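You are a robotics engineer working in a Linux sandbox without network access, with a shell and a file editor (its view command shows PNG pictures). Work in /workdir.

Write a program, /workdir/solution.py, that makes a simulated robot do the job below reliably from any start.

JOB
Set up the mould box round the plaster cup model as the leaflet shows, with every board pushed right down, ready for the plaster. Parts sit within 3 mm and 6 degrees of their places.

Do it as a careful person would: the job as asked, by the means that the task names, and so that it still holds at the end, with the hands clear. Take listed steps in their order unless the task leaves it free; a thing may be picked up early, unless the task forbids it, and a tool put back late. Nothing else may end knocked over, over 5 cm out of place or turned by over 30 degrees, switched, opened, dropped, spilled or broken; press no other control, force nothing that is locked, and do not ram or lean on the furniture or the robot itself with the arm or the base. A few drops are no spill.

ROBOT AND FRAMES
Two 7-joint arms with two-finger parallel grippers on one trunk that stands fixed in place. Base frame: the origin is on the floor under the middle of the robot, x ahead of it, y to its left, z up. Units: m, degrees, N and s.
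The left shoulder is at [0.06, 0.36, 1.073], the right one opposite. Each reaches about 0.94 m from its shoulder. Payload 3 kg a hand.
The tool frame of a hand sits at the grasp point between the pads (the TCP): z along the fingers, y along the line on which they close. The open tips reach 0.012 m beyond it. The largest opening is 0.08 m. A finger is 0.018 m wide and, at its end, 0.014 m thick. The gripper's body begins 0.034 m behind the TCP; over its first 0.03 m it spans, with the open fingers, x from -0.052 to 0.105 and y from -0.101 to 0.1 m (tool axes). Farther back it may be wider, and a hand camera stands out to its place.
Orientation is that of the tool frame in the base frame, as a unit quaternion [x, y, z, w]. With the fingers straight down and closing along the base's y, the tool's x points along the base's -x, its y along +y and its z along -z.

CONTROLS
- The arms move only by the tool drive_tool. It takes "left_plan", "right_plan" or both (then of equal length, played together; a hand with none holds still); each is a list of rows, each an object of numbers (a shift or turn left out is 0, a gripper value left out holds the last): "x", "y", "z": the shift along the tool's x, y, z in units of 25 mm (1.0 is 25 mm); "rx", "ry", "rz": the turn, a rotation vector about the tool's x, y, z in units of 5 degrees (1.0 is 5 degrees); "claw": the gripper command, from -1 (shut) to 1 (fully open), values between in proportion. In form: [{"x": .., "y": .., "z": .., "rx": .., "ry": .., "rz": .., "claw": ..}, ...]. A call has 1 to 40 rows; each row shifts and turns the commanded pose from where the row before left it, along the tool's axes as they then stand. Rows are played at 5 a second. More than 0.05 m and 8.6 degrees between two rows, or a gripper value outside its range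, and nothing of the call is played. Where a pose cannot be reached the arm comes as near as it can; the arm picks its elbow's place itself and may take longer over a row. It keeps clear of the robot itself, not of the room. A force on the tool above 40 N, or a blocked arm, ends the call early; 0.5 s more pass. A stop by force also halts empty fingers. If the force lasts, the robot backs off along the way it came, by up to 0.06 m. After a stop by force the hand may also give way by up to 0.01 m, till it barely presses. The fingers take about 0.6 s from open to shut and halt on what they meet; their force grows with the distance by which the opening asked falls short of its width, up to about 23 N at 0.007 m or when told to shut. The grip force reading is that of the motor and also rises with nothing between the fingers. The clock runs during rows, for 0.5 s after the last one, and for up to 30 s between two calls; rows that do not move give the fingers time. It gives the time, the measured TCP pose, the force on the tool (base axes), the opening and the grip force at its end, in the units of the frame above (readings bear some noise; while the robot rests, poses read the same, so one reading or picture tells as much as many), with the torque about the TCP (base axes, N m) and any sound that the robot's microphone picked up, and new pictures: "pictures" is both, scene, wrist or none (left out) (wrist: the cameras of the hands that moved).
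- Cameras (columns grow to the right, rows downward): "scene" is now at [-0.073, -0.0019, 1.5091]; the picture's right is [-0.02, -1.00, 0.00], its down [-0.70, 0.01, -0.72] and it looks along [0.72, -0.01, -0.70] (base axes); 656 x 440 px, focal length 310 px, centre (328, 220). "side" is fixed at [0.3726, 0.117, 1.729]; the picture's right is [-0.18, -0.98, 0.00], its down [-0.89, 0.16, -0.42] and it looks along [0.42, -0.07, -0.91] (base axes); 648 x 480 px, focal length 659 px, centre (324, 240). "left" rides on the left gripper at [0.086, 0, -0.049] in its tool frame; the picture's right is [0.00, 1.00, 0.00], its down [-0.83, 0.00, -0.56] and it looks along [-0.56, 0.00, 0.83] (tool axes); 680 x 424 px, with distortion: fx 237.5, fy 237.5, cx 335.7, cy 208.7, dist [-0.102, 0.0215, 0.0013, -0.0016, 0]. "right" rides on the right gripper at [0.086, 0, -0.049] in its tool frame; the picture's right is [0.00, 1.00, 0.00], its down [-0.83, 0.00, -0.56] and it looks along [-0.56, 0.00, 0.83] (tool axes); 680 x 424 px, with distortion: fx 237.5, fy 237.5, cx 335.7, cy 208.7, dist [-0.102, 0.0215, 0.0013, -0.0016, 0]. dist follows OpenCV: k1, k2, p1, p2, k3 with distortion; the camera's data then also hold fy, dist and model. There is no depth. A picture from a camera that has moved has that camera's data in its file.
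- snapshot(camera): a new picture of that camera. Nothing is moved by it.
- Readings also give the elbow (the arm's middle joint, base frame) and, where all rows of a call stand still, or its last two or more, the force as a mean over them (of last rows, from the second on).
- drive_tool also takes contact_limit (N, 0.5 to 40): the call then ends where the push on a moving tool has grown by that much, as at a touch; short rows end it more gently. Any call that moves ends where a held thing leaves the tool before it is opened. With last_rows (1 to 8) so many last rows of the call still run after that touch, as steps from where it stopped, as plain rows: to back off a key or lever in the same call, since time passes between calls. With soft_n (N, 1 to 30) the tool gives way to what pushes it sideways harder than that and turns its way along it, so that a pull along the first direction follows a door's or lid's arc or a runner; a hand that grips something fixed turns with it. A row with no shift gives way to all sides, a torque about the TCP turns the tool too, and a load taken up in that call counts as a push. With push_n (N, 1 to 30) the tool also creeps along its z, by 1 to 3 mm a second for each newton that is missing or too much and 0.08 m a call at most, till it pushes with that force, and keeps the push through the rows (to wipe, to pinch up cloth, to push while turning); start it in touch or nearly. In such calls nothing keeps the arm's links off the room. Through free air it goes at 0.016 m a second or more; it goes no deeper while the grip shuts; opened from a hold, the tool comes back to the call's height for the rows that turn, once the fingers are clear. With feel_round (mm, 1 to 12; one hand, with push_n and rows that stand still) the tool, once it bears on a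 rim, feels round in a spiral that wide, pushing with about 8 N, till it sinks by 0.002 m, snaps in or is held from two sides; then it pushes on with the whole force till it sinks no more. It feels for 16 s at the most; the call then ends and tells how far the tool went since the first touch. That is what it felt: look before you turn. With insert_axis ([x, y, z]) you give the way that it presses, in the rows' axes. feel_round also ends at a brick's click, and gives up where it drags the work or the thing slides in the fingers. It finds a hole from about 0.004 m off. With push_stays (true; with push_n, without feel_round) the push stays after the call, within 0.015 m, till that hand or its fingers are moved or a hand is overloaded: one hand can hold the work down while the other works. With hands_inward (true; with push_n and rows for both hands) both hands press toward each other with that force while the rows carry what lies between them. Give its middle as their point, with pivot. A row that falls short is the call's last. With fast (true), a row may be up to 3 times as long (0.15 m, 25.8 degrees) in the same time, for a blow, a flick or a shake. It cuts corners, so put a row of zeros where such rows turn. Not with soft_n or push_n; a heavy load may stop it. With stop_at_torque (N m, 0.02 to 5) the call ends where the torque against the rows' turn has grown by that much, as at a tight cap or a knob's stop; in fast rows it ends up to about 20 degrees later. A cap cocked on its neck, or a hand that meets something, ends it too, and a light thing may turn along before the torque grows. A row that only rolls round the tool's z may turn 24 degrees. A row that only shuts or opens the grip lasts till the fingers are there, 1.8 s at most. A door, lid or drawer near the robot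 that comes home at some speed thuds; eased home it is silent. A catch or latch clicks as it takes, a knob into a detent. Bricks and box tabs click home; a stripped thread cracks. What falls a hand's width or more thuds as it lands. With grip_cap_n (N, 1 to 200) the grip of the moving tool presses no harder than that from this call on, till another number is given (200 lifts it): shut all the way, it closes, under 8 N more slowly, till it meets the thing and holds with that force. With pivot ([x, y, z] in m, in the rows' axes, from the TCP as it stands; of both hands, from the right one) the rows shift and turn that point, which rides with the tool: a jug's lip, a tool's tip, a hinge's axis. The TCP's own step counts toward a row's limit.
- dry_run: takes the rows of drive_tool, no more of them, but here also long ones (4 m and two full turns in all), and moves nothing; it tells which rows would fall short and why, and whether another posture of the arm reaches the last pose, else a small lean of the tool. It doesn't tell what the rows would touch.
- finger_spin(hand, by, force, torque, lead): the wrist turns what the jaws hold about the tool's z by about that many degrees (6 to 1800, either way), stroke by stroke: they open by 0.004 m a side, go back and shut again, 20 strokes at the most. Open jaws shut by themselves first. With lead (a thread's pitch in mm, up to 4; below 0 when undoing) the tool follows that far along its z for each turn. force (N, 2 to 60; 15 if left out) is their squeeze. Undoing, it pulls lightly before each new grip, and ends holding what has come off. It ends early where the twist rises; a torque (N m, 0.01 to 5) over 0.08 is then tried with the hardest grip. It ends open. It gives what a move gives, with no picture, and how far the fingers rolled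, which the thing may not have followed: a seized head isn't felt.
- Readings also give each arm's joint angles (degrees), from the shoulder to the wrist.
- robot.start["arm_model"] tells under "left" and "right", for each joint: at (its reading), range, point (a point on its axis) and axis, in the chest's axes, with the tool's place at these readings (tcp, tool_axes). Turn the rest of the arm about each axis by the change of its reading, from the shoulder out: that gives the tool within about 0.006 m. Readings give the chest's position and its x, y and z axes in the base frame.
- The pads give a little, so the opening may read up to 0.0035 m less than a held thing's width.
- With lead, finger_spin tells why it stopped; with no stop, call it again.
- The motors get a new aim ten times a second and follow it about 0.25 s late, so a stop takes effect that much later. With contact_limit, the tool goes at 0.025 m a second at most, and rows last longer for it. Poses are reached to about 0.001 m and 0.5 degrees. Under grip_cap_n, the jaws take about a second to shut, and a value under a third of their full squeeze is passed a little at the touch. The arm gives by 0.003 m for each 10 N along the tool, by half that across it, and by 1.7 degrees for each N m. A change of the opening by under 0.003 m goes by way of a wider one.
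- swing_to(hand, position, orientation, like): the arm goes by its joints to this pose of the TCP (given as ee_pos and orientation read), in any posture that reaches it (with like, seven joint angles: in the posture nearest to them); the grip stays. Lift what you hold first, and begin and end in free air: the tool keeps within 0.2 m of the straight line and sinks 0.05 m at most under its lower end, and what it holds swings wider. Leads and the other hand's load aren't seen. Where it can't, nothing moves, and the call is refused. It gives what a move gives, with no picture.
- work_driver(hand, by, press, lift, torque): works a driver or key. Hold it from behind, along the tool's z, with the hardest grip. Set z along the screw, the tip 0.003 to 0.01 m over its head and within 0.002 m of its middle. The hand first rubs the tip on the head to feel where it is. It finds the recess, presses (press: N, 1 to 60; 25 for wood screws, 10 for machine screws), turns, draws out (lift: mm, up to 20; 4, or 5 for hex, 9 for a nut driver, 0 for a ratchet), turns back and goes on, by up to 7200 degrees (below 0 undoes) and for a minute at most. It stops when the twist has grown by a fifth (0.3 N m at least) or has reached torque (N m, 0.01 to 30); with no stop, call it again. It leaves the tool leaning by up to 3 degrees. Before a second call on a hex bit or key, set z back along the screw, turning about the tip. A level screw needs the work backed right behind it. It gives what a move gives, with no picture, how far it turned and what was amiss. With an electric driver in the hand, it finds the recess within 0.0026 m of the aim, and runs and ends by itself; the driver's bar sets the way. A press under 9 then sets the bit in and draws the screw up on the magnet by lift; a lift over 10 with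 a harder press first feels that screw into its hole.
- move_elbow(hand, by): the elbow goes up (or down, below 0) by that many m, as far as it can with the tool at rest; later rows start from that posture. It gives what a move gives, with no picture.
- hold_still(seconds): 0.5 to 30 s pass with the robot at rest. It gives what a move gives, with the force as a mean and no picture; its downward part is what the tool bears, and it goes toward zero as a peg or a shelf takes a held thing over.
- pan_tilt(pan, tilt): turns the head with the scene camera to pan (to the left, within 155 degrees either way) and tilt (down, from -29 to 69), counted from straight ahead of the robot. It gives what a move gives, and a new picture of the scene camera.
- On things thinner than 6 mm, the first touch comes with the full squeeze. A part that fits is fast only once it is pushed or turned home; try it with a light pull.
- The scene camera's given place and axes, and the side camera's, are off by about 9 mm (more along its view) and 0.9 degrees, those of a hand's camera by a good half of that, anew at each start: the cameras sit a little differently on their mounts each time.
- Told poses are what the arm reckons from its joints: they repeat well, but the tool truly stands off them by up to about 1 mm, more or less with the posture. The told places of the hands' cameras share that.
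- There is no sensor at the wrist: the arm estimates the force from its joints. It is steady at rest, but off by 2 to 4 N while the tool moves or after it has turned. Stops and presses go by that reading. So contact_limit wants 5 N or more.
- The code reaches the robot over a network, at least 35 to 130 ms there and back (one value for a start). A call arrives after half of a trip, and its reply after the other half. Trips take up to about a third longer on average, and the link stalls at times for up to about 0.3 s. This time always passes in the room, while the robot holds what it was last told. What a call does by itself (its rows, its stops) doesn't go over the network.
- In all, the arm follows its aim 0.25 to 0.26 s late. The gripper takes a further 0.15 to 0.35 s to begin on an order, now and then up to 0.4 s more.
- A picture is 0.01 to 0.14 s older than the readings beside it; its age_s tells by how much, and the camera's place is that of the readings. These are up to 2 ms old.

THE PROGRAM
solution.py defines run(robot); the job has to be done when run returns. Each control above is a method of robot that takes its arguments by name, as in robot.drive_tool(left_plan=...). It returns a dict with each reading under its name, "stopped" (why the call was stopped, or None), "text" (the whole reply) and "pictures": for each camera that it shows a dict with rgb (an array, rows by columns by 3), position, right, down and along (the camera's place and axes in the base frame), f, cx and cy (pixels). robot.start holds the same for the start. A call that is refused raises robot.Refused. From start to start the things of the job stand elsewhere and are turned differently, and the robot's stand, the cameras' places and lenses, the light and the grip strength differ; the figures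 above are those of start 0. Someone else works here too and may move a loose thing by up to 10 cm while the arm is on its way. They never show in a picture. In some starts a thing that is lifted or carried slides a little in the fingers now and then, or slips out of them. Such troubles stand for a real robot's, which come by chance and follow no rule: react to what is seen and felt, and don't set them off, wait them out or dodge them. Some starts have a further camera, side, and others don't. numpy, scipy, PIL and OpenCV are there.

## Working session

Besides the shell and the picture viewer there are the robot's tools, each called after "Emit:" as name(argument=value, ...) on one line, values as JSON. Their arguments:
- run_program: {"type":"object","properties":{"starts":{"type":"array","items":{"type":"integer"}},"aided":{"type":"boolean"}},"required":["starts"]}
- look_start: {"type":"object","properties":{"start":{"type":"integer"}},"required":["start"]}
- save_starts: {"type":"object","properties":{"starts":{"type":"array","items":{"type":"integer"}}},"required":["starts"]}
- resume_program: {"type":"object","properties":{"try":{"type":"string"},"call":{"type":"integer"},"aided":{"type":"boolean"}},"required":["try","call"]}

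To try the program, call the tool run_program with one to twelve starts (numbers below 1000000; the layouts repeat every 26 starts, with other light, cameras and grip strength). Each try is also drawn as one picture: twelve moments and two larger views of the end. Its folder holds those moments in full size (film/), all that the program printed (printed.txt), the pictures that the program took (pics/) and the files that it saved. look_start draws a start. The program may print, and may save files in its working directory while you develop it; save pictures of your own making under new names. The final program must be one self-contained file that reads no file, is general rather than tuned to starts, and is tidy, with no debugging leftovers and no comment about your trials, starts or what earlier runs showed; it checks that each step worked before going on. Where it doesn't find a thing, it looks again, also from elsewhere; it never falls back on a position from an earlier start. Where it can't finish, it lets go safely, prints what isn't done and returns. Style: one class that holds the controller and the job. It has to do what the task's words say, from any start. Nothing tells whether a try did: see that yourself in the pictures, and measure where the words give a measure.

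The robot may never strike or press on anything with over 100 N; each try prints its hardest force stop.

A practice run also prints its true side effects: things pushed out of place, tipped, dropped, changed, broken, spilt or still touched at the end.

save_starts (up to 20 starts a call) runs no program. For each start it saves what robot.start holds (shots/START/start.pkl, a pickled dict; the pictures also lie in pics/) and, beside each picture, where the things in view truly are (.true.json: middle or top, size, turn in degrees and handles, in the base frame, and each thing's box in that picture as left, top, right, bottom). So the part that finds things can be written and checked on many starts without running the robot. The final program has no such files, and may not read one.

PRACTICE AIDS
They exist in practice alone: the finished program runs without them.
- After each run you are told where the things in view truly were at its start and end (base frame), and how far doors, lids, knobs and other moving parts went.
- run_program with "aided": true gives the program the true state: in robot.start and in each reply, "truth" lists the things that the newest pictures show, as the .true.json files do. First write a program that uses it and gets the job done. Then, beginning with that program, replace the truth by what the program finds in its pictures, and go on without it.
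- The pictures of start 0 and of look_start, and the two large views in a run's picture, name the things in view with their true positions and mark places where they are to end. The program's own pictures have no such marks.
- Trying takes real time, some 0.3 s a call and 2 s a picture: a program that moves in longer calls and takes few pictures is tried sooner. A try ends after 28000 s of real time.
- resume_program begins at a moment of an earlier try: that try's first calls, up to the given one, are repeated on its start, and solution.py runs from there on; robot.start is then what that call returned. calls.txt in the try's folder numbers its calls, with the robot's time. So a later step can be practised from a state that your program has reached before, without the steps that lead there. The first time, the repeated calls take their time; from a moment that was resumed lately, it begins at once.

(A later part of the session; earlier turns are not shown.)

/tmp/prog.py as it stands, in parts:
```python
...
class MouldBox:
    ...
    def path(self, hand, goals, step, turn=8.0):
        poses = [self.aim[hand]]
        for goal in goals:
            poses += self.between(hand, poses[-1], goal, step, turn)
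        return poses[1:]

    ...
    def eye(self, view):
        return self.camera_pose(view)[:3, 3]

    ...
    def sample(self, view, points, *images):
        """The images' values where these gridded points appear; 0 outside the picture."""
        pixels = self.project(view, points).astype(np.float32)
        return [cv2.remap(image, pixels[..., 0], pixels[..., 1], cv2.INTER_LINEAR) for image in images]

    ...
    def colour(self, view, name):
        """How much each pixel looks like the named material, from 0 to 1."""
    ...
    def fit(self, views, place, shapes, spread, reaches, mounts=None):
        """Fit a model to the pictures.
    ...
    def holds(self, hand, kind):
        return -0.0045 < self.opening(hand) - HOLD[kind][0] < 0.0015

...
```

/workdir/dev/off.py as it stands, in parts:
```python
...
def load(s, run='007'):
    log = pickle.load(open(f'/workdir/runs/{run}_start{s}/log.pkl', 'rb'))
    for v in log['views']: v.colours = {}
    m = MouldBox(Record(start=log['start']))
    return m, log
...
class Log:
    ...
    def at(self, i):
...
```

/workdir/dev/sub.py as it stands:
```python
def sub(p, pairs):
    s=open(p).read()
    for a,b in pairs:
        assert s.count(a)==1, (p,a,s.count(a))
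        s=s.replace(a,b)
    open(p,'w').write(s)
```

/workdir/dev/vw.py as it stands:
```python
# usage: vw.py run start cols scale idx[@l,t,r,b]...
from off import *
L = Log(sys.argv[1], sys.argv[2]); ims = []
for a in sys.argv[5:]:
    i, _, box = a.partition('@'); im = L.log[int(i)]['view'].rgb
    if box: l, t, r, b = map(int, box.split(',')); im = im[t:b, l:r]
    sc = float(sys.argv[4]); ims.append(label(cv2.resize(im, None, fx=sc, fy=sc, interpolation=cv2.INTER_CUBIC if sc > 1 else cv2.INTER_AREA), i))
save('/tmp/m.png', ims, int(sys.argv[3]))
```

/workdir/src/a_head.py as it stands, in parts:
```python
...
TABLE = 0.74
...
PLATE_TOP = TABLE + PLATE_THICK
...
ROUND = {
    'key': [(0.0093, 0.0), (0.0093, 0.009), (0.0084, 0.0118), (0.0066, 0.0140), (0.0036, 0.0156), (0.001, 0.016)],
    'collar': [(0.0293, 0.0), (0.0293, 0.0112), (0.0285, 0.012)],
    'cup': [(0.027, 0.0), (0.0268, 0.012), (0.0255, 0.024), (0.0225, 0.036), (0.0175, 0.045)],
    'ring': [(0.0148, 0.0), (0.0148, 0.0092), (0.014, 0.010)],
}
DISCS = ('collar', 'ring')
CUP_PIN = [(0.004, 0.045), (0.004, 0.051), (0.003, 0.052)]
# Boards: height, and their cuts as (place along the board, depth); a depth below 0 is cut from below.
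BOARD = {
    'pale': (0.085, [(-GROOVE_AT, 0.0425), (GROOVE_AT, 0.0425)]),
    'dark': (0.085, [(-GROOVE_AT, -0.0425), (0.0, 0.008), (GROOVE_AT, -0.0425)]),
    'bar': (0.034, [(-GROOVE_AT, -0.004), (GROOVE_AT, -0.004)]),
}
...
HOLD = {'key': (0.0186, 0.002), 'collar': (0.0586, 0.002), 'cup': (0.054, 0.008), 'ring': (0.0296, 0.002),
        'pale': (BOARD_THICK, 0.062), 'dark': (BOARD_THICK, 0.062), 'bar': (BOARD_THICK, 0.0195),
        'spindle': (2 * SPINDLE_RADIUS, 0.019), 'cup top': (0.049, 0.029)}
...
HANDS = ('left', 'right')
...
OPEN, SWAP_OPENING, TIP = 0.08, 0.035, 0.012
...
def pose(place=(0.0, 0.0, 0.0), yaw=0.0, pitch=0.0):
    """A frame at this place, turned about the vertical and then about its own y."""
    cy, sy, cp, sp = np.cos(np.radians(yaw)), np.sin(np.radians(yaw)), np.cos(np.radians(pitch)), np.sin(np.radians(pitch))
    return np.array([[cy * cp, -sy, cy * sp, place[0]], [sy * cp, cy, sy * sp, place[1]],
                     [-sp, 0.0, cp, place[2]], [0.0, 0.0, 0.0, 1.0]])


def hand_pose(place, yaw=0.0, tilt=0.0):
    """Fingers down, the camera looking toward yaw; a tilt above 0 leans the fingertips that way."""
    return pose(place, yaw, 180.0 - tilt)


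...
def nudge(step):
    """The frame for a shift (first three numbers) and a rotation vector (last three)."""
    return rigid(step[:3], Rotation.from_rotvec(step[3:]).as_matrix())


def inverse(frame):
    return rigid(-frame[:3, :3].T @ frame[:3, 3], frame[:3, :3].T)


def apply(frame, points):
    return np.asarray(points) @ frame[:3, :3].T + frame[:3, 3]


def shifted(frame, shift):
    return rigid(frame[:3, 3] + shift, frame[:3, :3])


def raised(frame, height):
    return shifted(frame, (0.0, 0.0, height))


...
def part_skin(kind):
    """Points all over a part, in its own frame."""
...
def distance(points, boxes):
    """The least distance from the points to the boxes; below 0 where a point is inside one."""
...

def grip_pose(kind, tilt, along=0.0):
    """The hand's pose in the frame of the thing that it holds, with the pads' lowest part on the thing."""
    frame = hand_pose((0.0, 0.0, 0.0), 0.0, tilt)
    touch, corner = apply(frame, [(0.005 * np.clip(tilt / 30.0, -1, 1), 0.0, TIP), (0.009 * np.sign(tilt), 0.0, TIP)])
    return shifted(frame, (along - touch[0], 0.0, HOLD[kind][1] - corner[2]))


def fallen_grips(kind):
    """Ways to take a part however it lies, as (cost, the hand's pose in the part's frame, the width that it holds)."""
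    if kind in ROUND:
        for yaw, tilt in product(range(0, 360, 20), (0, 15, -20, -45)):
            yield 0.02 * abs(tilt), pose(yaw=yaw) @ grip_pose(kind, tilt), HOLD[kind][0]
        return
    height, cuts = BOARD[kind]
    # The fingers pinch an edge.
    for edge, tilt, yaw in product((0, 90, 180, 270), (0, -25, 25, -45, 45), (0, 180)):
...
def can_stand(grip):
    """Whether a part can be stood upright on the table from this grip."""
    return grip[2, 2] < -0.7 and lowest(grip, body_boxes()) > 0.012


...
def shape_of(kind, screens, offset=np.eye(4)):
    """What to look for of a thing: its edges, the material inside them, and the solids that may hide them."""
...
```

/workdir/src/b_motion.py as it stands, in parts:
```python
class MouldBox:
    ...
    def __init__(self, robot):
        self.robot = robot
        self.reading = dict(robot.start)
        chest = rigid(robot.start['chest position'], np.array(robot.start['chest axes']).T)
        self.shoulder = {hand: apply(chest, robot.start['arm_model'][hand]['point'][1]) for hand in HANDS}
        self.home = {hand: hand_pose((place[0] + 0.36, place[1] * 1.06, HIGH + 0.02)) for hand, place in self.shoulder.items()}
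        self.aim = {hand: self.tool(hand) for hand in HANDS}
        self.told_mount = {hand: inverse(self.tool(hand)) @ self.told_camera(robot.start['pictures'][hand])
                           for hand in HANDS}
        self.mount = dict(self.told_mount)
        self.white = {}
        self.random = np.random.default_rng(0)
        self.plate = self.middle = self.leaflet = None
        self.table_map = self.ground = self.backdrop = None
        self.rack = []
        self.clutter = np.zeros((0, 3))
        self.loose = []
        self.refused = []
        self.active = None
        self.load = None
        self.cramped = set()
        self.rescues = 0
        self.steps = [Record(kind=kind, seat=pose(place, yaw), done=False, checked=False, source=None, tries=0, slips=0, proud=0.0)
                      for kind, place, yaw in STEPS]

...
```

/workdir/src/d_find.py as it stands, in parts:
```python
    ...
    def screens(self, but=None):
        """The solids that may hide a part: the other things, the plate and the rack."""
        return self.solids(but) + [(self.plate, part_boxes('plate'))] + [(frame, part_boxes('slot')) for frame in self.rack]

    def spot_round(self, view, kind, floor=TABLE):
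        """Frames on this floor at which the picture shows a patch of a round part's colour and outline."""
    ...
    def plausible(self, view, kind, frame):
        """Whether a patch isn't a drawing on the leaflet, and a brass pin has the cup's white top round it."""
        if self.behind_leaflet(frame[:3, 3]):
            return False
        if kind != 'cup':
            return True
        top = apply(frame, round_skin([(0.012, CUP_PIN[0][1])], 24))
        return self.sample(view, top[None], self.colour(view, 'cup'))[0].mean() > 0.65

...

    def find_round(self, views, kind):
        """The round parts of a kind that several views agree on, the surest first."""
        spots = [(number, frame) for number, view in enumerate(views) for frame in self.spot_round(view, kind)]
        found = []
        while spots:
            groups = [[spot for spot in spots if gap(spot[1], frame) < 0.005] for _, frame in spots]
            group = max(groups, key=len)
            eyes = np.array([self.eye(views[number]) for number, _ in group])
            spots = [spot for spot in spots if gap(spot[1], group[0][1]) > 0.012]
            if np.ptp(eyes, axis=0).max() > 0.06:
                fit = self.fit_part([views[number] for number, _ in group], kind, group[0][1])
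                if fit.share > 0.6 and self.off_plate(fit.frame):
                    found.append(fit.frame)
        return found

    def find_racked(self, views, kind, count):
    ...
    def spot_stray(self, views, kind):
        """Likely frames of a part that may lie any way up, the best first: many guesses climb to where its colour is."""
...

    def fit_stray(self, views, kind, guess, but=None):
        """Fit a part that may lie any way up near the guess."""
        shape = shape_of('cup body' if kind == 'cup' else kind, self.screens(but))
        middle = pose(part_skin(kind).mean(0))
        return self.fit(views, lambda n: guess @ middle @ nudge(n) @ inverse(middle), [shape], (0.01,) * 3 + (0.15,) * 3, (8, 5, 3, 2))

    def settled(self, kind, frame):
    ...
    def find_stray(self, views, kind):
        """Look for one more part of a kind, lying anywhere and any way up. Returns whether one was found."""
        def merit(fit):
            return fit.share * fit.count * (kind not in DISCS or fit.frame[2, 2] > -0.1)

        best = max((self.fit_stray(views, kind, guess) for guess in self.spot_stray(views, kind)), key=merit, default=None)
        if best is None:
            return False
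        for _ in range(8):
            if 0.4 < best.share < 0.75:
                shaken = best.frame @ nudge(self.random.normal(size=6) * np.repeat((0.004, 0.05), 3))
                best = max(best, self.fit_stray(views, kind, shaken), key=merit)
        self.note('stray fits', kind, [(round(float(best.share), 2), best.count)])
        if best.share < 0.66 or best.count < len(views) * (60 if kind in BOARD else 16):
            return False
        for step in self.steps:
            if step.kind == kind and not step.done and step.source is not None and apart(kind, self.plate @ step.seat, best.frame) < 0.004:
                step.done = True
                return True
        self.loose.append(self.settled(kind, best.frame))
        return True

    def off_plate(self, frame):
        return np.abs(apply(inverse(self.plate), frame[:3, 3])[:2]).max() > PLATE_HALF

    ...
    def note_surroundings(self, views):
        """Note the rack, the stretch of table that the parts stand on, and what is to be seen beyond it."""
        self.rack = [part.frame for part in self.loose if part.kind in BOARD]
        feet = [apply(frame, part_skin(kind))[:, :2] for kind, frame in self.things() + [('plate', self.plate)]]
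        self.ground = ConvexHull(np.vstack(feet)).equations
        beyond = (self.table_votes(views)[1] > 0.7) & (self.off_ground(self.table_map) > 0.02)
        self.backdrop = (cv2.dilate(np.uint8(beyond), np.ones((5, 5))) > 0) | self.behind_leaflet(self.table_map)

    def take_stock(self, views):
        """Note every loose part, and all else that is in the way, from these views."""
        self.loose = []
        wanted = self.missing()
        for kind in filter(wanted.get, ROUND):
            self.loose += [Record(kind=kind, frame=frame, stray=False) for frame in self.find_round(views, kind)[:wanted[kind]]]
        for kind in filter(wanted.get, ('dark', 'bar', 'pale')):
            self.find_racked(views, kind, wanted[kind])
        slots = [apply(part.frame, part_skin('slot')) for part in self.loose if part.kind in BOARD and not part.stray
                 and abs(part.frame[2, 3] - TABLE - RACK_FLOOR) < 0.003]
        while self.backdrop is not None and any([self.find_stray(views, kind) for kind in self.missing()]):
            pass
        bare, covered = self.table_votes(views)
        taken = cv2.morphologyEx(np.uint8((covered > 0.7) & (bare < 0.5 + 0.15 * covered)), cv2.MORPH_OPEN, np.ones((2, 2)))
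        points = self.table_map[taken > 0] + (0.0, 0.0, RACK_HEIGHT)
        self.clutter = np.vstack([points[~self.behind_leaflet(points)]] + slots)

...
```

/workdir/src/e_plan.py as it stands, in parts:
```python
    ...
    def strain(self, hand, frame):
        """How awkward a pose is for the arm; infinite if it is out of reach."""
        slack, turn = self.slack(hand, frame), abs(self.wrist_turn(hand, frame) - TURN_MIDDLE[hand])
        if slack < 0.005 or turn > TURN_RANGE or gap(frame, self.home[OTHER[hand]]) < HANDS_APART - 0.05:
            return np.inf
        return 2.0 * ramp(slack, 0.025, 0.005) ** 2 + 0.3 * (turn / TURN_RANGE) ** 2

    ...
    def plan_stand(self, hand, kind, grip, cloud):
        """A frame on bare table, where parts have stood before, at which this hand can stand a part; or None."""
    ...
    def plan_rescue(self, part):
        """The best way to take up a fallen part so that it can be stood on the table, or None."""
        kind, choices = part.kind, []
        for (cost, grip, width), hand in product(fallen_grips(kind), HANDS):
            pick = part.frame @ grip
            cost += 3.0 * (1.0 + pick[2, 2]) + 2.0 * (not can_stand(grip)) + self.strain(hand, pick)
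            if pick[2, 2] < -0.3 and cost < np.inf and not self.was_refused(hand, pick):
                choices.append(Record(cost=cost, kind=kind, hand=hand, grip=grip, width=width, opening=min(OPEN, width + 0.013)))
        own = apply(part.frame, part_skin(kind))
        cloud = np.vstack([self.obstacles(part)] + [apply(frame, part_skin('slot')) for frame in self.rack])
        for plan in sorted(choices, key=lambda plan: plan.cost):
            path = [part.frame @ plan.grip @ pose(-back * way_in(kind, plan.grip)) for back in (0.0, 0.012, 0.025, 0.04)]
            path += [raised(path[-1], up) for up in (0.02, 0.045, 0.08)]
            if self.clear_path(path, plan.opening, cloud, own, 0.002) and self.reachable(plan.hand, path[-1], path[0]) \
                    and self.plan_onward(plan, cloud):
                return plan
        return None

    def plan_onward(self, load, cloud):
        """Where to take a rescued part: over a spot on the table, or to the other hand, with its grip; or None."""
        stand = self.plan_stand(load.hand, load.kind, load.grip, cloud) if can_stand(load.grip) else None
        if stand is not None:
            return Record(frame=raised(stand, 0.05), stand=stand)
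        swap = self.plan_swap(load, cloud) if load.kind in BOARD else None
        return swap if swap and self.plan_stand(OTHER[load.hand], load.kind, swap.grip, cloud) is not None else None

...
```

View /tmp/m.png

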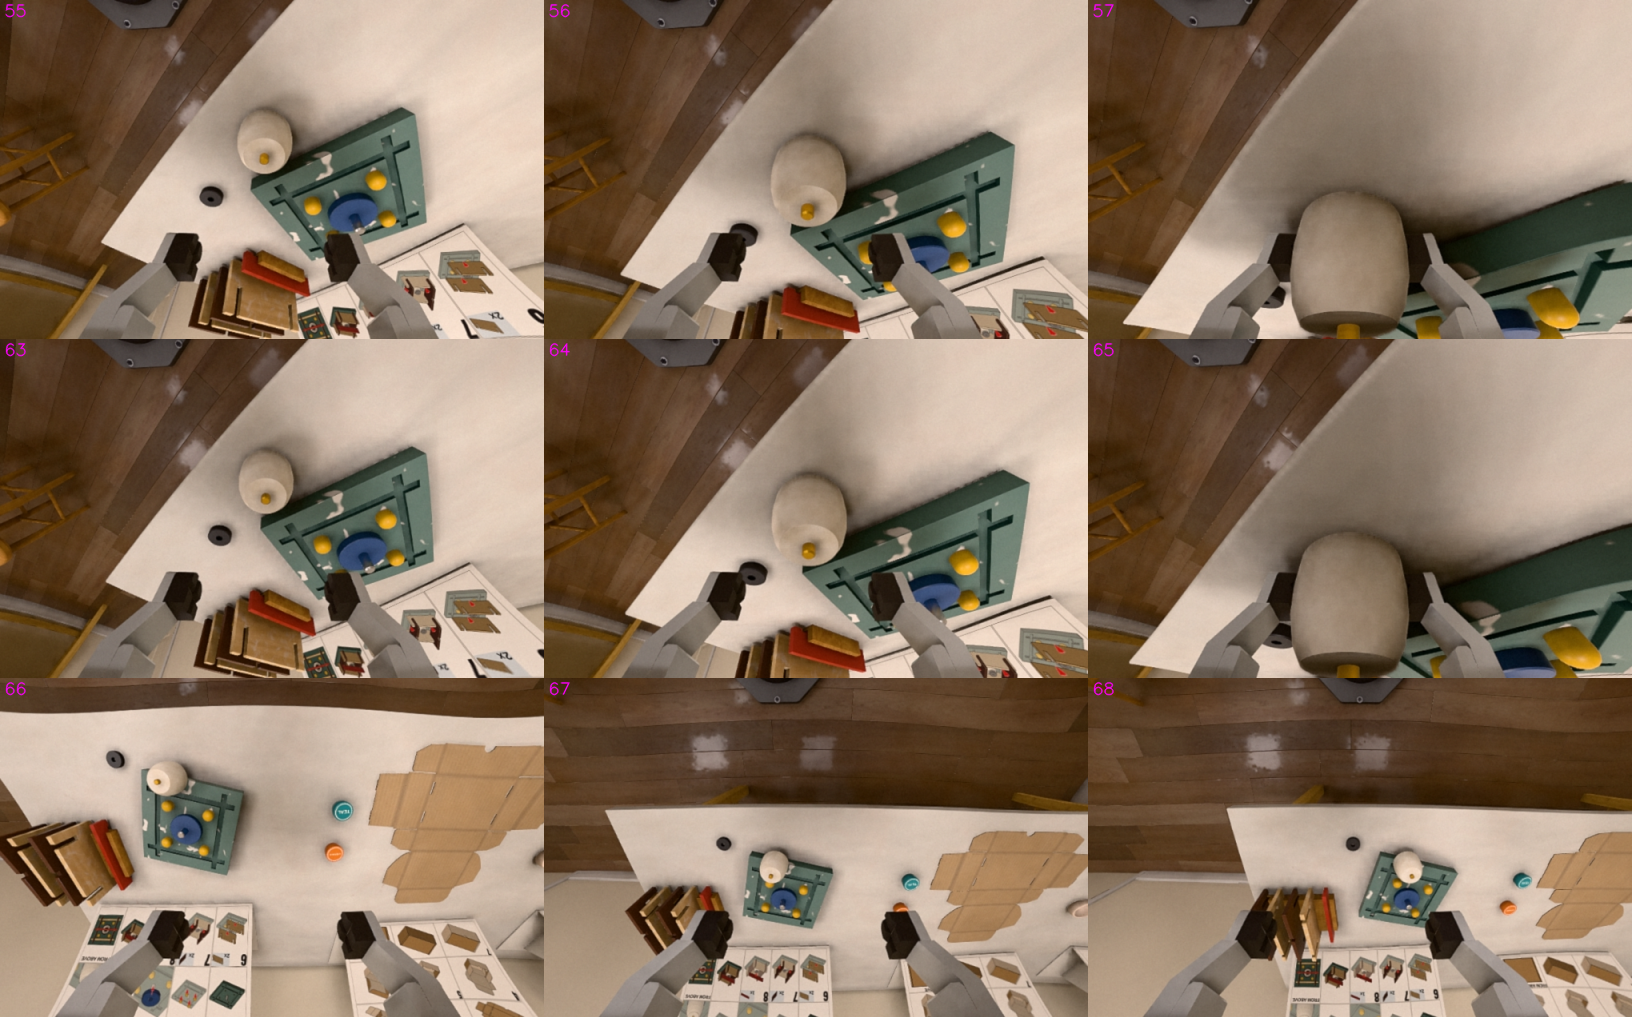

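```bash
cd /workdir/runs && for d in 009_* 010_* 011_* 013_* 018_*; do awk -v d=$d '/ STEP /{k=$4; t=0} /RESCUE/{k="rescue"} / taken /{t=$2; n[k]++} /DROPPED/{skip=1} /held thing left|LOST/{ if(!skip) printf "%s %s %.1f %s\n", d,k,$2-t,$0; skip=0}' $d/notes.txt | cut -c1-60; done; cat 009_*/notes.txt 010_*/notes.txt 011_*/notes.txt 013_*/notes.txt 018_*/notes.txt | awk '/ STEP /{k=$4} / taken /{n[k]++} END{for(k in n) print k,n[k]}'; cd ../dev; python vw.py 18 174 3 2 24@200,60,480,260 26@200,60,480,260 28@200,60,480,260 56@200,120,480,320 57@200,120,480,320 62@200,60,480,260
```

```text
009_start107 collar 2.5  135  191.8   ! drive_tool stopped i
009_start114 dark 2.5  316  439.0   ! drive_tool stopped in 
009_start115 bar 3.5  367  512.3   ! drive_tool stopped in r
010_start116 dark 2.6  279  434.9   ! drive_tool stopped in 
010_start116 bar 2.5  417  651.0   ! drive_tool stopped in r
010_start121 pale 7.7  329  488.7   ! drive_tool stopped in 
010_start123 collar 2.3  188  287.4   ! drive_tool stopped i
010_start123 dark 2.7  403  625.6   ! drive_tool stopped in 
010_start125 ring 4.0  225  355.1   ! drive_tool stopped in 
010_start126 dark 2.4  401  608.0   ! drive_tool stopped in 
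011_start135 collar 3.5   54   97.0   ! drive_tool stopped i
013_start141 key 4.0   54  104.9   ! drive_tool stopped in r
013_start151 dark 2.3  293  427.5   ! drive_tool stopped in 
018_start154 collar 2.5  216  277.7   ! drive_tool stopped i
018_start158 cup 3.5  241  312.5   ! drive_tool stopped in r
018_start158 cup 4.0  266  354.2   ! drive_tool stopped in r
018_start174 key 11.3  146  178.9   ! drive_tool stopped in 
dark 113
key 202
ring 65
cup 69
pale 126
bar 50
collar 62
```

View /tmp/m.png

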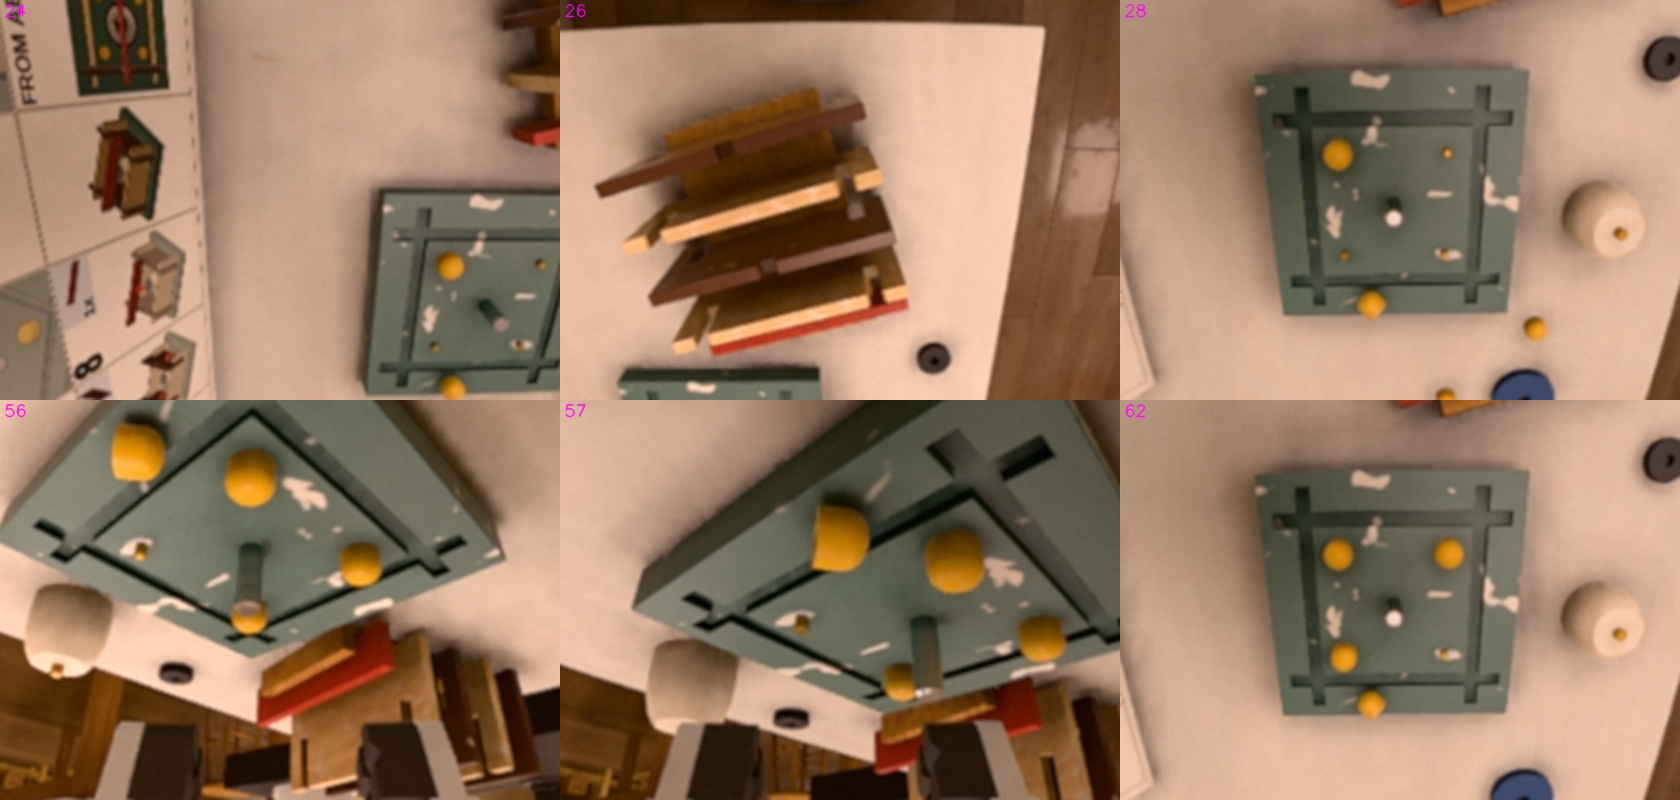

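```bash
cd /workdir/dev && cp -r ../src /tmp/src_ctx2 && python - <<'E'
from sub import sub
sub('../src/a_head.py',[
('''def grip_pose(kind, tilt, along=0.0):
    """The hand's pose in the frame of the thing that it holds, with the pads' lowest part on the thing."""
    frame = hand_pose((0.0, 0.0, 0.0), 0.0, tilt)
    touch, corner = apply(frame, [(0.005 * np.clip(tilt / 30.0, -1, 1), 0.0, TIP), (0.009 * np.sign(tilt), 0.0, TIP)])
    return shifted(frame, (along - touch[0], 0.0, HOLD[kind][1] - corner[2]))


def fallen_grips(kind):
    """Ways to take a part however it lies, as (cost, the hand's pose in the part's frame, the width that it holds)."""
    if kind in ROUND:
        for yaw, tilt in product(range(0, 360, 20), (0, 15, -20, -45)):
            yield 0.02 * abs(tilt), pose(yaw=yaw) @ grip_pose(kind, tilt), HOLD[kind][0]
        return
    height, cuts = BOARD[kind]
''','''def tip_pose(tilt):
    """The pose of a hand whose pads have their lowest part just over the origin."""
    frame = hand_pose((0.0, 0.0, 0.0), 0.0, tilt)
    touch, corner = apply(frame, [(0.005 * np.clip(tilt / 30.0, -1, 1), 0.0, TIP), (0.009 * np.sign(tilt), 0.0, TIP)])
    return shifted(frame, (-touch[0], 0.0, -corner[2]))


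def grip_pose(kind, tilt, along=0.0):
    """The hand's pose in the frame of the thing that it holds."""
    return shifted(tip_pose(tilt), (along, 0.0, HOLD[kind][1]))


def round_grips(kind, frame):
    """Ways to take a round part that lies at this frame, as (cost, the hand's pose in that frame, the width that it holds)."""
    for yaw, tilt in product(range(0, 360, 20), (0, 15, -20, -40)):
        yield 0.01 * abs(tilt), pose(yaw=yaw) @ grip_pose(kind, tilt), HOLD[kind][0]
    waist, toward = apply(frame, (0.0, 0.0, WAIST[kind])), np.degrees(np.arctan2(frame[1, 2], frame[0, 2]))
    for yaw, tilt, dip in product(range(0, 360, 30 if kind == 'key' else 180), (0, 14, 28, -15, -30, -45), (0.007, 0.0035)):
        grip = inverse(frame) @ raised(pose(waist, toward + yaw), -dip) @ tip_pose(tilt)
        lean = np.degrees(np.arccos(np.clip(standing(kind, grip)[2, 2], -1.0, 1.0)))
        yield 0.3 + 0.06 * lean + 100.0 * (0.007 - dip) + 3.0 * (yaw % 180 != 0), grip, HOLD[kind][0]


def standing(kind, grip):
    """The frame of a part just over the origin, held with this grip as nearly upright as the table lets the hand tilt."""
    if kind in BOARD:
        return np.eye(4)
    hand = tip_pose(np.clip(np.degrees(np.arctan2(grip[2, 0], -grip[2, 2])), -42.0, 26.0))
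    skin = apply(hand @ inverse(grip), part_skin(kind))
    return shifted(hand @ inverse(grip), -np.r_[skin[:, :2].mean(0), min(skin[:, 2].min(), 0.0)])


def every_way_up(kind, frame):
    """A round part at this frame, turned every way about its middle; the cup is turned about its pin."""
    pivot, step = (pose((0.0, 0.0, CUP_PIN[0][1] + 0.0035)), 20) if kind == 'cup' else (pose(part_skin(kind).mean(0)), 45)
    return [pose((frame @ pivot)[:3, 3], yaw, lean) @ inverse(pivot) for lean in range(0, 91 if kind in DISCS else 181, step)
            for yaw in np.linspace(0.0, 360.0, 1 + int(360 / step * np.sin(np.radians(lean))), endpoint=False)]


def board_grips(kind):
    """Ways to take a board however it lies, as (cost, the hand's pose in the board's frame, the width that it holds)."""
    height, cuts = BOARD[kind]
'''),
("DISCS = ('collar', 'ring')\n","DISCS = ('collar', 'ring')\nWAIST = {'key': 0.005, 'collar': 0.006, 'cup': 0.011, 'ring': 0.005}\n"),
('''    """Whether a part can be stood upright on the table from this grip."""''','''    """Whether a board can be stood upright on the table from this grip."""'''),
("        self.rack = []\n","        self.rack, self.stands = [], []\n"),
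])
sub('../src/e_plan.py',[
("""product(fallen_grips(kind), HANDS):
            pick = part.frame @ grip
            cost += 3.0 * (1.0 + pick[2, 2]) + 2.0 * (not can_stand(grip)) + self.strain(hand, pick)
""","""product(board_grips(kind) if kind in BOARD else round_grips(kind, part.frame), HANDS):
            pick = part.frame @ grip
            cost += self.strain(hand, pick) + (3.0 * (1.0 + pick[2, 2]) + 2.0 * (not can_stand(grip))) * (kind in BOARD)
"""),
("""        stand = self.plan_stand(load.hand, load.kind, load.grip, cloud) if can_stand(load.grip) else None
        if stand is not None:
            return Record(frame=raised(stand, 0.05), stand=stand)
""","""        upright = standing(load.kind, load.grip)
        spot = self.plan_stand(load.hand, load.kind, upright @ load.grip, cloud) if load.kind in ROUND or can_stand(load.grip) else None
        if spot is not None:
            return Record(frame=raised(spot @ upright, 0.05), stand=spot @ upright)
"""),
])
sub('../src/d_find.py',[
("""        return self.sample(view, top[None], self.colour(view, 'cup'))[0].mean() > 0.65""","""        return self.sample(view, top[None], self.colour(view, 'cup'))[0].mean() > (0.65 if frame[2, 3] == TABLE else 0.4)"""),
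("""    def find_round(self, views, kind):
        \"\"\"The round parts of a kind that several views agree on, the surest first.\"\"\"
        spots = [(number, frame) for number, view in enumerate(views) for frame in self.spot_round(view, kind)]
""","""    def find_round(self, views, kind, floor=TABLE):
        \"\"\"The fits of the round parts of a kind that several views agree to stand on this floor, the surest first.\"\"\"
        spots = [(number, frame) for number, view in enumerate(views) for frame in self.spot_round(view, kind, floor)]
"""),
("""                if fit.share > 0.6 and self.off_plate(fit.frame):
                    found.append(fit.frame)
        return found
""","""                found += [fit] * bool(fit.share > 0.6)
        return found
"""),
("""            self.loose += [Record(kind=kind, frame=frame, stray=False) for frame in self.find_round(views, kind)[:wanted[kind]]]
""","""            found = [Record(kind=kind, frame=fit.frame, stray=False) for fit in self.find_round(views, kind) if self.off_plate(fit.frame)]
            self.loose += found[:wanted[kind]]
"""),
('''    def fit_stray(self, views, kind, guess, but=None):
        """Fit a part that may lie any way up near the guess."""
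        shape = shape_of('cup body' if kind == 'cup' else kind, self.screens(but))
        middle = pose(part_skin(kind).mean(0))
        return self.fit(views, lambda n: guess @ middle @ nudge(n) @ inverse(middle), [shape], (0.01,) * 3 + (0.15,) * 3, (8, 5, 3, 2))
''','''    def spot_cup(self, views):
        """Likely frames of the cup, which has the table's colour, from the place at which the views agree on its pin."""
        pins = [fit for floor in np.arange(TABLE - 0.034, PLATE_TOP + 0.04, 0.004) for fit in self.find_round(views, 'cup', floor)]
        return self.ways_to_rest('cup', max(pins, key=lambda fit: fit.count).frame) if pins else []

    def ways_to_rest(self, kind, frame, but=None):
        """The turns of a round part at this frame in which it would about touch what is under it."""
        def room(skin):
            return min(skin[:, 2].min() - TABLE, *(distance(apply(inverse(at), skin), boxes) for at, boxes in self.screens(but)))

        return [each for each in every_way_up(kind, frame) if abs(room(apply(each, part_skin(kind)))) < 0.008]

    def fit_stray(self, views, kind, guess, but=None):
        """Fit a part that may lie any way up near the guess."""
        shapes = [shape_of(name, self.screens(but)) for name in [kind] + ['cup body'] * (kind == 'cup')]
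        middle = pose(part_skin(kind).mean(0))
        return self.fit(views, lambda n: guess @ middle @ nudge(n) @ inverse(middle), shapes, (0.01,) * 3 + (0.15,) * 3, (8, 5, 3, 2))
'''),
("""        best = max((self.fit_stray(views, kind, guess) for guess in self.spot_stray(views, kind)), key=merit, default=None)
""","""        guesses = self.spot_cup(views) if kind == 'cup' else self.spot_stray(views, kind)
        best = max((self.fit_stray(views, kind, guess) for guess in guesses), key=merit, default=None)
"""),
("""        self.rack = [part.frame for part in self.loose if part.kind in BOARD]
""","""        self.rack = [part.frame for part in self.loose if part.kind in BOARD]
        self.stands = [part.frame for part in self.loose if part.kind in ROUND]
"""),
])
E
python - <<'E'
import sys; sys.path.insert(0,'/workdir/dev')
import os; os.chdir('/workdir/dev')
from off import *
for t in (-45,0,26): 
    g=tip_pose(t); print(t,np.degrees(np.arctan2(g[2,0],-g[2,2])))
L=Log(18,158); m,_=L.at(70); views=[L.at(i)[1] for i in range(66,71)]
t=time.time(); g=m.spot_cup(views); print(len(g),time.time()-t)
fits=[m.fit_stray(views,'cup',x) for x in g]; print(time.time()-t)
for f in sorted(fits,key=lambda f:-f.share*f.count)[:8]: print(f.frame[:3,3],f.frame[:3,2],round(f.share,2),f.count)
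L=Log(18,174); m,_=L.at(57); views=[L.at(i)[1] for i in (56,57)]
p=[p for p in m.loose if p.stray][0]
t=time.time(); fits=[m.fit_stray(views,'key',x,p) for x in m.ways_to_rest('key',p.frame,p)]; print(len(fits),time.time()-t)
for f in sorted(fits,key=lambda f:-f.share*f.count)[:12]: print(apply(f.frame,(0,0,.008)),f.frame[:3,2],round(f.share,2),f.count)
E
```

```text
Traceback (most recent call last):
  File "<stdin>", line 2, in <module>
  File "/workdir/dev/sub.py", line 4, in sub
    assert s.count(a)==1, (p,a,s.count(a))
           ^^^^^^^^^^^^^
AssertionError: ('../src/a_head.py', '        self.rack = []\n', 0)
Traceback (most recent call last):
  File "<stdin>", line 5, in <module>
NameError: name 'tip_pose' is not defined. Did you mean: 'grip_pose'?
```

```bash
ls -t /tmp/bash_jobs.*/ | head -3; d=$(ls -td /tmp/bash_jobs.*/* | sed -n 2p); ls $d; grep -n "self.rack = \[\]" /workdir/src/*.py
```

```text
4c98bd93dd2f
__pycache__
build.sh
dev
pics
runs
shots
solution.py
src
start0
summ.py
/workdir/src/b_motion.py:19:        self.rack = []
```

```bash
cd /workdir/dev && cat > /tmp/ed1.py <<'E'
import sys; sys.path.insert(0,'/workdir/dev')
from sub import sub
sub('../src/b_motion.py',[("        self.rack = []\n","        self.rack, self.stands = [], []\n")])
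sub('../src/a_head.py',[
('''def grip_pose(kind, tilt, along=0.0):
    """The hand's pose in the frame of the thing that it holds, with the pads' lowest part on the thing."""
    frame = hand_pose((0.0, 0.0, 0.0), 0.0, tilt)
    touch, corner = apply(frame, [(0.005 * np.clip(tilt / 30.0, -1, 1), 0.0, TIP), (0.009 * np.sign(tilt), 0.0, TIP)])
    return shifted(frame, (along - touch[0], 0.0, HOLD[kind][1] - corner[2]))


def fallen_grips(kind):
    """Ways to take a part however it lies, as (cost, the hand's pose in the part's frame, the width that it holds)."""
    if kind in ROUND:
        for yaw, tilt in product(range(0, 360, 20), (0, 15, -20, -45)):
            yield 0.02 * abs(tilt), pose(yaw=yaw) @ grip_pose(kind, tilt), HOLD[kind][0]
        return
    height, cuts = BOARD[kind]
''','''def tip_pose(tilt):
    """The pose of a hand whose pads have their lowest part just over the origin."""
    frame = hand_pose((0.0, 0.0, 0.0), 0.0, tilt)
    touch, corner = apply(frame, [(0.005 * np.clip(tilt / 30.0, -1, 1), 0.0, TIP), (0.009 * np.sign(tilt), 0.0, TIP)])
    return shifted(frame, (-touch[0], 0.0, -corner[2]))


def grip_pose(kind, tilt, along=0.0):
    """The hand's pose in the frame of the thing that it holds."""
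    return shifted(tip_pose(tilt), (along, 0.0, HOLD[kind][1]))


def standing(kind, grip):
    """The frame of a part just over the origin, held with this grip as nearly upright as the table lets the hand tilt."""
    if kind in BOARD:
        return np.eye(4)
    frame = tip_pose(np.clip(np.degrees(np.arctan2(-grip[2, 0], -grip[2, 2])), -42.0, 26.0)) @ inverse(grip)
    skin = apply(frame, part_skin(kind))
    return shifted(frame, -np.r_[skin[:, :2].mean(0), min(skin[:, 2].min(), 0.0)])


def every_way_up(kind, frame):
    """A round part at this frame, turned every way about its middle; the cup is turned about its pin."""
    pivot, step = (pose((0.0, 0.0, CUP_PIN[0][1] + 0.0035)), 20) if kind == 'cup' else (pose(part_skin(kind).mean(0)), 45)
    return [pose((frame @ pivot)[:3, 3], yaw, lean) @ inverse(pivot) for lean in range(0, 91 if kind in DISCS else 181, step)
            for yaw in np.linspace(0.0, 360.0, 1 + int(360 / step * np.sin(np.radians(lean))), endpoint=False)]


def round_grips(kind, frame):
    """Ways to take a round part that lies at this frame, as (cost, the hand's pose in that frame, the width that it holds)."""
    for yaw, tilt in product(range(0, 360, 20), (0, 15, -20, -40)):
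        yield 0.01 * abs(tilt), pose(yaw=yaw) @ grip_pose(kind, tilt), HOLD[kind][0]
    waist, toward = apply(frame, (0.0, 0.0, WAIST[kind])), np.degrees(np.arctan2(frame[1, 2], frame[0, 2]))
    for yaw, tilt, dip in product(range(0, 360, 30 if kind == 'key' else 180), (0, 14, 28, -15, -30, -45), (0.007, 0.0035)):
        grip = inverse(frame) @ raised(pose(waist, toward + yaw), -dip) @ tip_pose(tilt)
        lean = np.degrees(np.arccos(np.clip(standing(kind, grip)[2, 2], -1.0, 1.0)))
        yield 0.3 + 0.06 * lean + 100.0 * (0.007 - dip) + 3.0 * (yaw % 180 != 0), grip, HOLD[kind][0]


def board_grips(kind):
    """Ways to take a board however it lies, as (cost, the hand's pose in the board's frame, the width that it holds)."""
    height, cuts = BOARD[kind]
'''),
("DISCS = ('collar', 'ring')\n","DISCS = ('collar', 'ring')\nWAIST = {'key': 0.005, 'collar': 0.006, 'cup': 0.011, 'ring': 0.005}\n"),
('''    """Whether a part can be stood upright on the table from this grip."""''','''    """Whether a board can be stood upright on the table from this grip."""'''),
])
sub('../src/e_plan.py',[
("""product(fallen_grips(kind), HANDS):
            pick = part.frame @ grip
            cost += 3.0 * (1.0 + pick[2, 2]) + 2.0 * (not can_stand(grip)) + self.strain(hand, pick)
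""","""product(board_grips(kind) if kind in BOARD else round_grips(kind, part.frame), HANDS):
            pick = part.frame @ grip
            cost += self.strain(hand, pick) + (3.0 * (1.0 + pick[2, 2]) + 2.0 * (not can_stand(grip))) * (kind in BOARD)
"""),
("""        stand = self.plan_stand(load.hand, load.kind, load.grip, cloud) if can_stand(load.grip) else None
        if stand is not None:
            return Record(frame=raised(stand, 0.05), stand=stand)
""","""        upright = standing(load.kind, load.grip)
        spot = self.plan_stand(load.hand, load.kind, upright @ load.grip, cloud) if load.kind in ROUND or can_stand(load.grip) else None
        if spot is not None:
            return Record(frame=raised(spot @ upright, 0.05), stand=spot @ upright)
"""),
])
sub('../src/d_find.py',[
("""        return self.sample(view, top[None], self.colour(view, 'cup'))[0].mean() > 0.65""","""        return self.sample(view, top[None], self.colour(view, 'cup'))[0].mean() > (0.65 if frame[2, 3] == TABLE else 0.4)"""),
("""    def find_round(self, views, kind):
        \"\"\"The round parts of a kind that several views agree on, the surest first.\"\"\"
        spots = [(number, frame) for number, view in enumerate(views) for frame in self.spot_round(view, kind)]
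""","""    def find_round(self, views, kind, floor=TABLE):
        \"\"\"The fits of the round parts of a kind that several views agree to stand on this floor, the surest first.\"\"\"
        spots = [(number, frame) for number, view in enumerate(views) for frame in self.spot_round(view, kind, floor)]
"""),
("""                if fit.share > 0.6 and self.off_plate(fit.frame):
                    found.append(fit.frame)
        return found
""","""                found += [fit] * bool(fit.share > 0.6)
        return found
"""),
("""            self.loose += [Record(kind=kind, frame=frame, stray=False) for frame in self.find_round(views, kind)[:wanted[kind]]]
""","""            found = [Record(kind=kind, frame=fit.frame, stray=False) for fit in self.find_round(views, kind) if self.off_plate(fit.frame)]
            self.loose += found[:wanted[kind]]
"""),
('''    def fit_stray(self, views, kind, guess, but=None):
        """Fit a part that may lie any way up near the guess."""
        shape = shape_of('cup body' if kind == 'cup' else kind, self.screens(but))
        middle = pose(part_skin(kind).mean(0))
        return self.fit(views, lambda n: guess @ middle @ nudge(n) @ inverse(middle), [shape], (0.01,) * 3 + (0.15,) * 3, (8, 5, 3, 2))
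''','''    def spot_cup(self, views):
        """Likely frames of the cup, which has the table's colour, from the place at which the views agree on its pin."""
        pins = [fit for floor in np.arange(TABLE - 0.034, PLATE_TOP + 0.04, 0.004) for fit in self.find_round(views, 'cup', floor)]
        return self.ways_to_rest('cup', max(pins, key=lambda fit: fit.count).frame) if pins else []

    def ways_to_rest(self, kind, frame, but=None):
        """The turns of a round part at this frame in which it would about touch what is under it."""
        def room(skin):
            return min(skin[:, 2].min() - TABLE, *(distance(apply(inverse(at), skin), boxes) for at, boxes in self.screens(but)))

        return [each for each in every_way_up(kind, frame) if abs(room(apply(each, part_skin(kind)))) < 0.008]

    def fit_stray(self, views, kind, guess, but=None):
        """Fit a part that may lie any way up near the guess."""
        shapes = [shape_of(name, self.screens(but)) for name in [kind] + ['cup body'] * (kind == 'cup')]
        middle = pose(part_skin(kind).mean(0))
        return self.fit(views, lambda n: guess @ middle @ nudge(n) @ inverse(middle), shapes, (0.01,) * 3 + (0.15,) * 3, (8, 5, 3, 2))
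'''),
("""        best = max((self.fit_stray(views, kind, guess) for guess in self.spot_stray(views, kind)), key=merit, default=None)
""","""        guesses = self.spot_cup(views) if kind == 'cup' else self.spot_stray(views, kind)
        best = max((self.fit_stray(views, kind, guess) for guess in guesses), key=merit, default=None)
"""),
("""        self.rack = [part.frame for part in self.loose if part.kind in BOARD]
""","""        self.rack = [part.frame for part in self.loose if part.kind in BOARD]
        self.stands = [part.frame for part in self.loose if part.kind in ROUND]
"""),
])
E
python /tmp/ed1.py && cat > t59.py <<'E'
from off import *
for t in (-45,0,26): 
    g=tip_pose(t); print(t,np.degrees(np.arctan2(-g[2,0],-g[2,2])))
L=Log(18,158); m,_=L.at(70); views=[L.at(i)[1] for i in range(66,71)]
t=time.time(); g=m.spot_cup(views); print(len(g),time.time()-t)
fits=[m.fit_stray(views,'cup',x) for x in g]; print(time.time()-t)
for f in sorted(fits,key=lambda f:-f.share*f.count)[:8]: print(f.frame[:3,3],f.frame[:3,2],round(f.share,2),f.count)
L=Log(18,174); m,_=L.at(57); views=[L.at(i)[1] for i in (56,57)]
p=[p for p in m.loose if p.stray][0]
t=time.time(); fits=[m.fit_stray(views,'key',x,p) for x in m.ways_to_rest('key',p.frame,p)]; print(len(fits),time.time()-t)
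for f in sorted(fits,key=lambda f:-f.share*f.count)[:12]: print(apply(f.frame,(0,0,.008)),f.frame[:3,2],round(f.share,2),f.count)
E
python t59.py
```

```text
-45 -44.99999999999999
0 7.016709298534876e-15
26 25.999999999999993
26 6.8783180713653564
20.78467321395874
[0.6556 0.087  0.7646] [-0.007   0.0081  0.9999] 0.98 450
[0.6556 0.087  0.7646] [-0.0065  0.0082  0.9999] 0.98 450
[0.6556 0.087  0.7646] [-0.0071  0.0078  0.9999] 0.98 450
[0.6556 0.087  0.7646] [-0.0068  0.0084  0.9999] 0.98 449
[0.6556 0.087  0.7646] [-0.0059  0.0086  0.9999] 0.98 449
[0.6556 0.087  0.7646] [-0.0062  0.0076  1.    ] 0.98 449
[0.6922 0.0757 0.7835] [-0.7663  0.2397  0.596 ] 0.66 319
[0.692  0.1054 0.7861] [-0.7588 -0.374   0.5333] 0.66 316
23 3.3476722240448
[ 0.7608 -0.111   0.7735] [-0.7329 -0.6797  0.0293] 0.95 91
[ 0.761  -0.1107  0.7735] [-0.9011 -0.3194 -0.2933] 0.85 82
[ 0.7606 -0.1103  0.7729] [-0.8931 -0.2987 -0.3364] 0.84 81
[ 0.763  -0.1111  0.7724] [ 0.6238 -0.7692 -0.1388] 0.79 70
[ 0.761  -0.1089  0.7746] [-0.2418  0.1306  0.9615] 0.75 72
[ 0.7626 -0.1109  0.7724] [ 0.5704 -0.7473 -0.3409] 0.75 71
[ 0.7612 -0.1088  0.7749] [-0.1008  0.1     0.9899] 0.73 70
[ 0.763  -0.1115  0.7729] [ 0.1407  0.0515 -0.9887] 0.73 70
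[ 0.7613 -0.1093  0.7747] [-0.1512  0.3299  0.9318] 0.72 69
[ 0.7624 -0.1112  0.7736] [ 0.4066 -0.8411  0.3566] 0.7 67
[ 0.7609 -0.1084  0.7741] [-0.4891  0.8714  0.0389] 0.72 62
[ 0.7609 -0.1095  0.7722] [-0.5693  0.4028 -0.7167] 0.67 62
```

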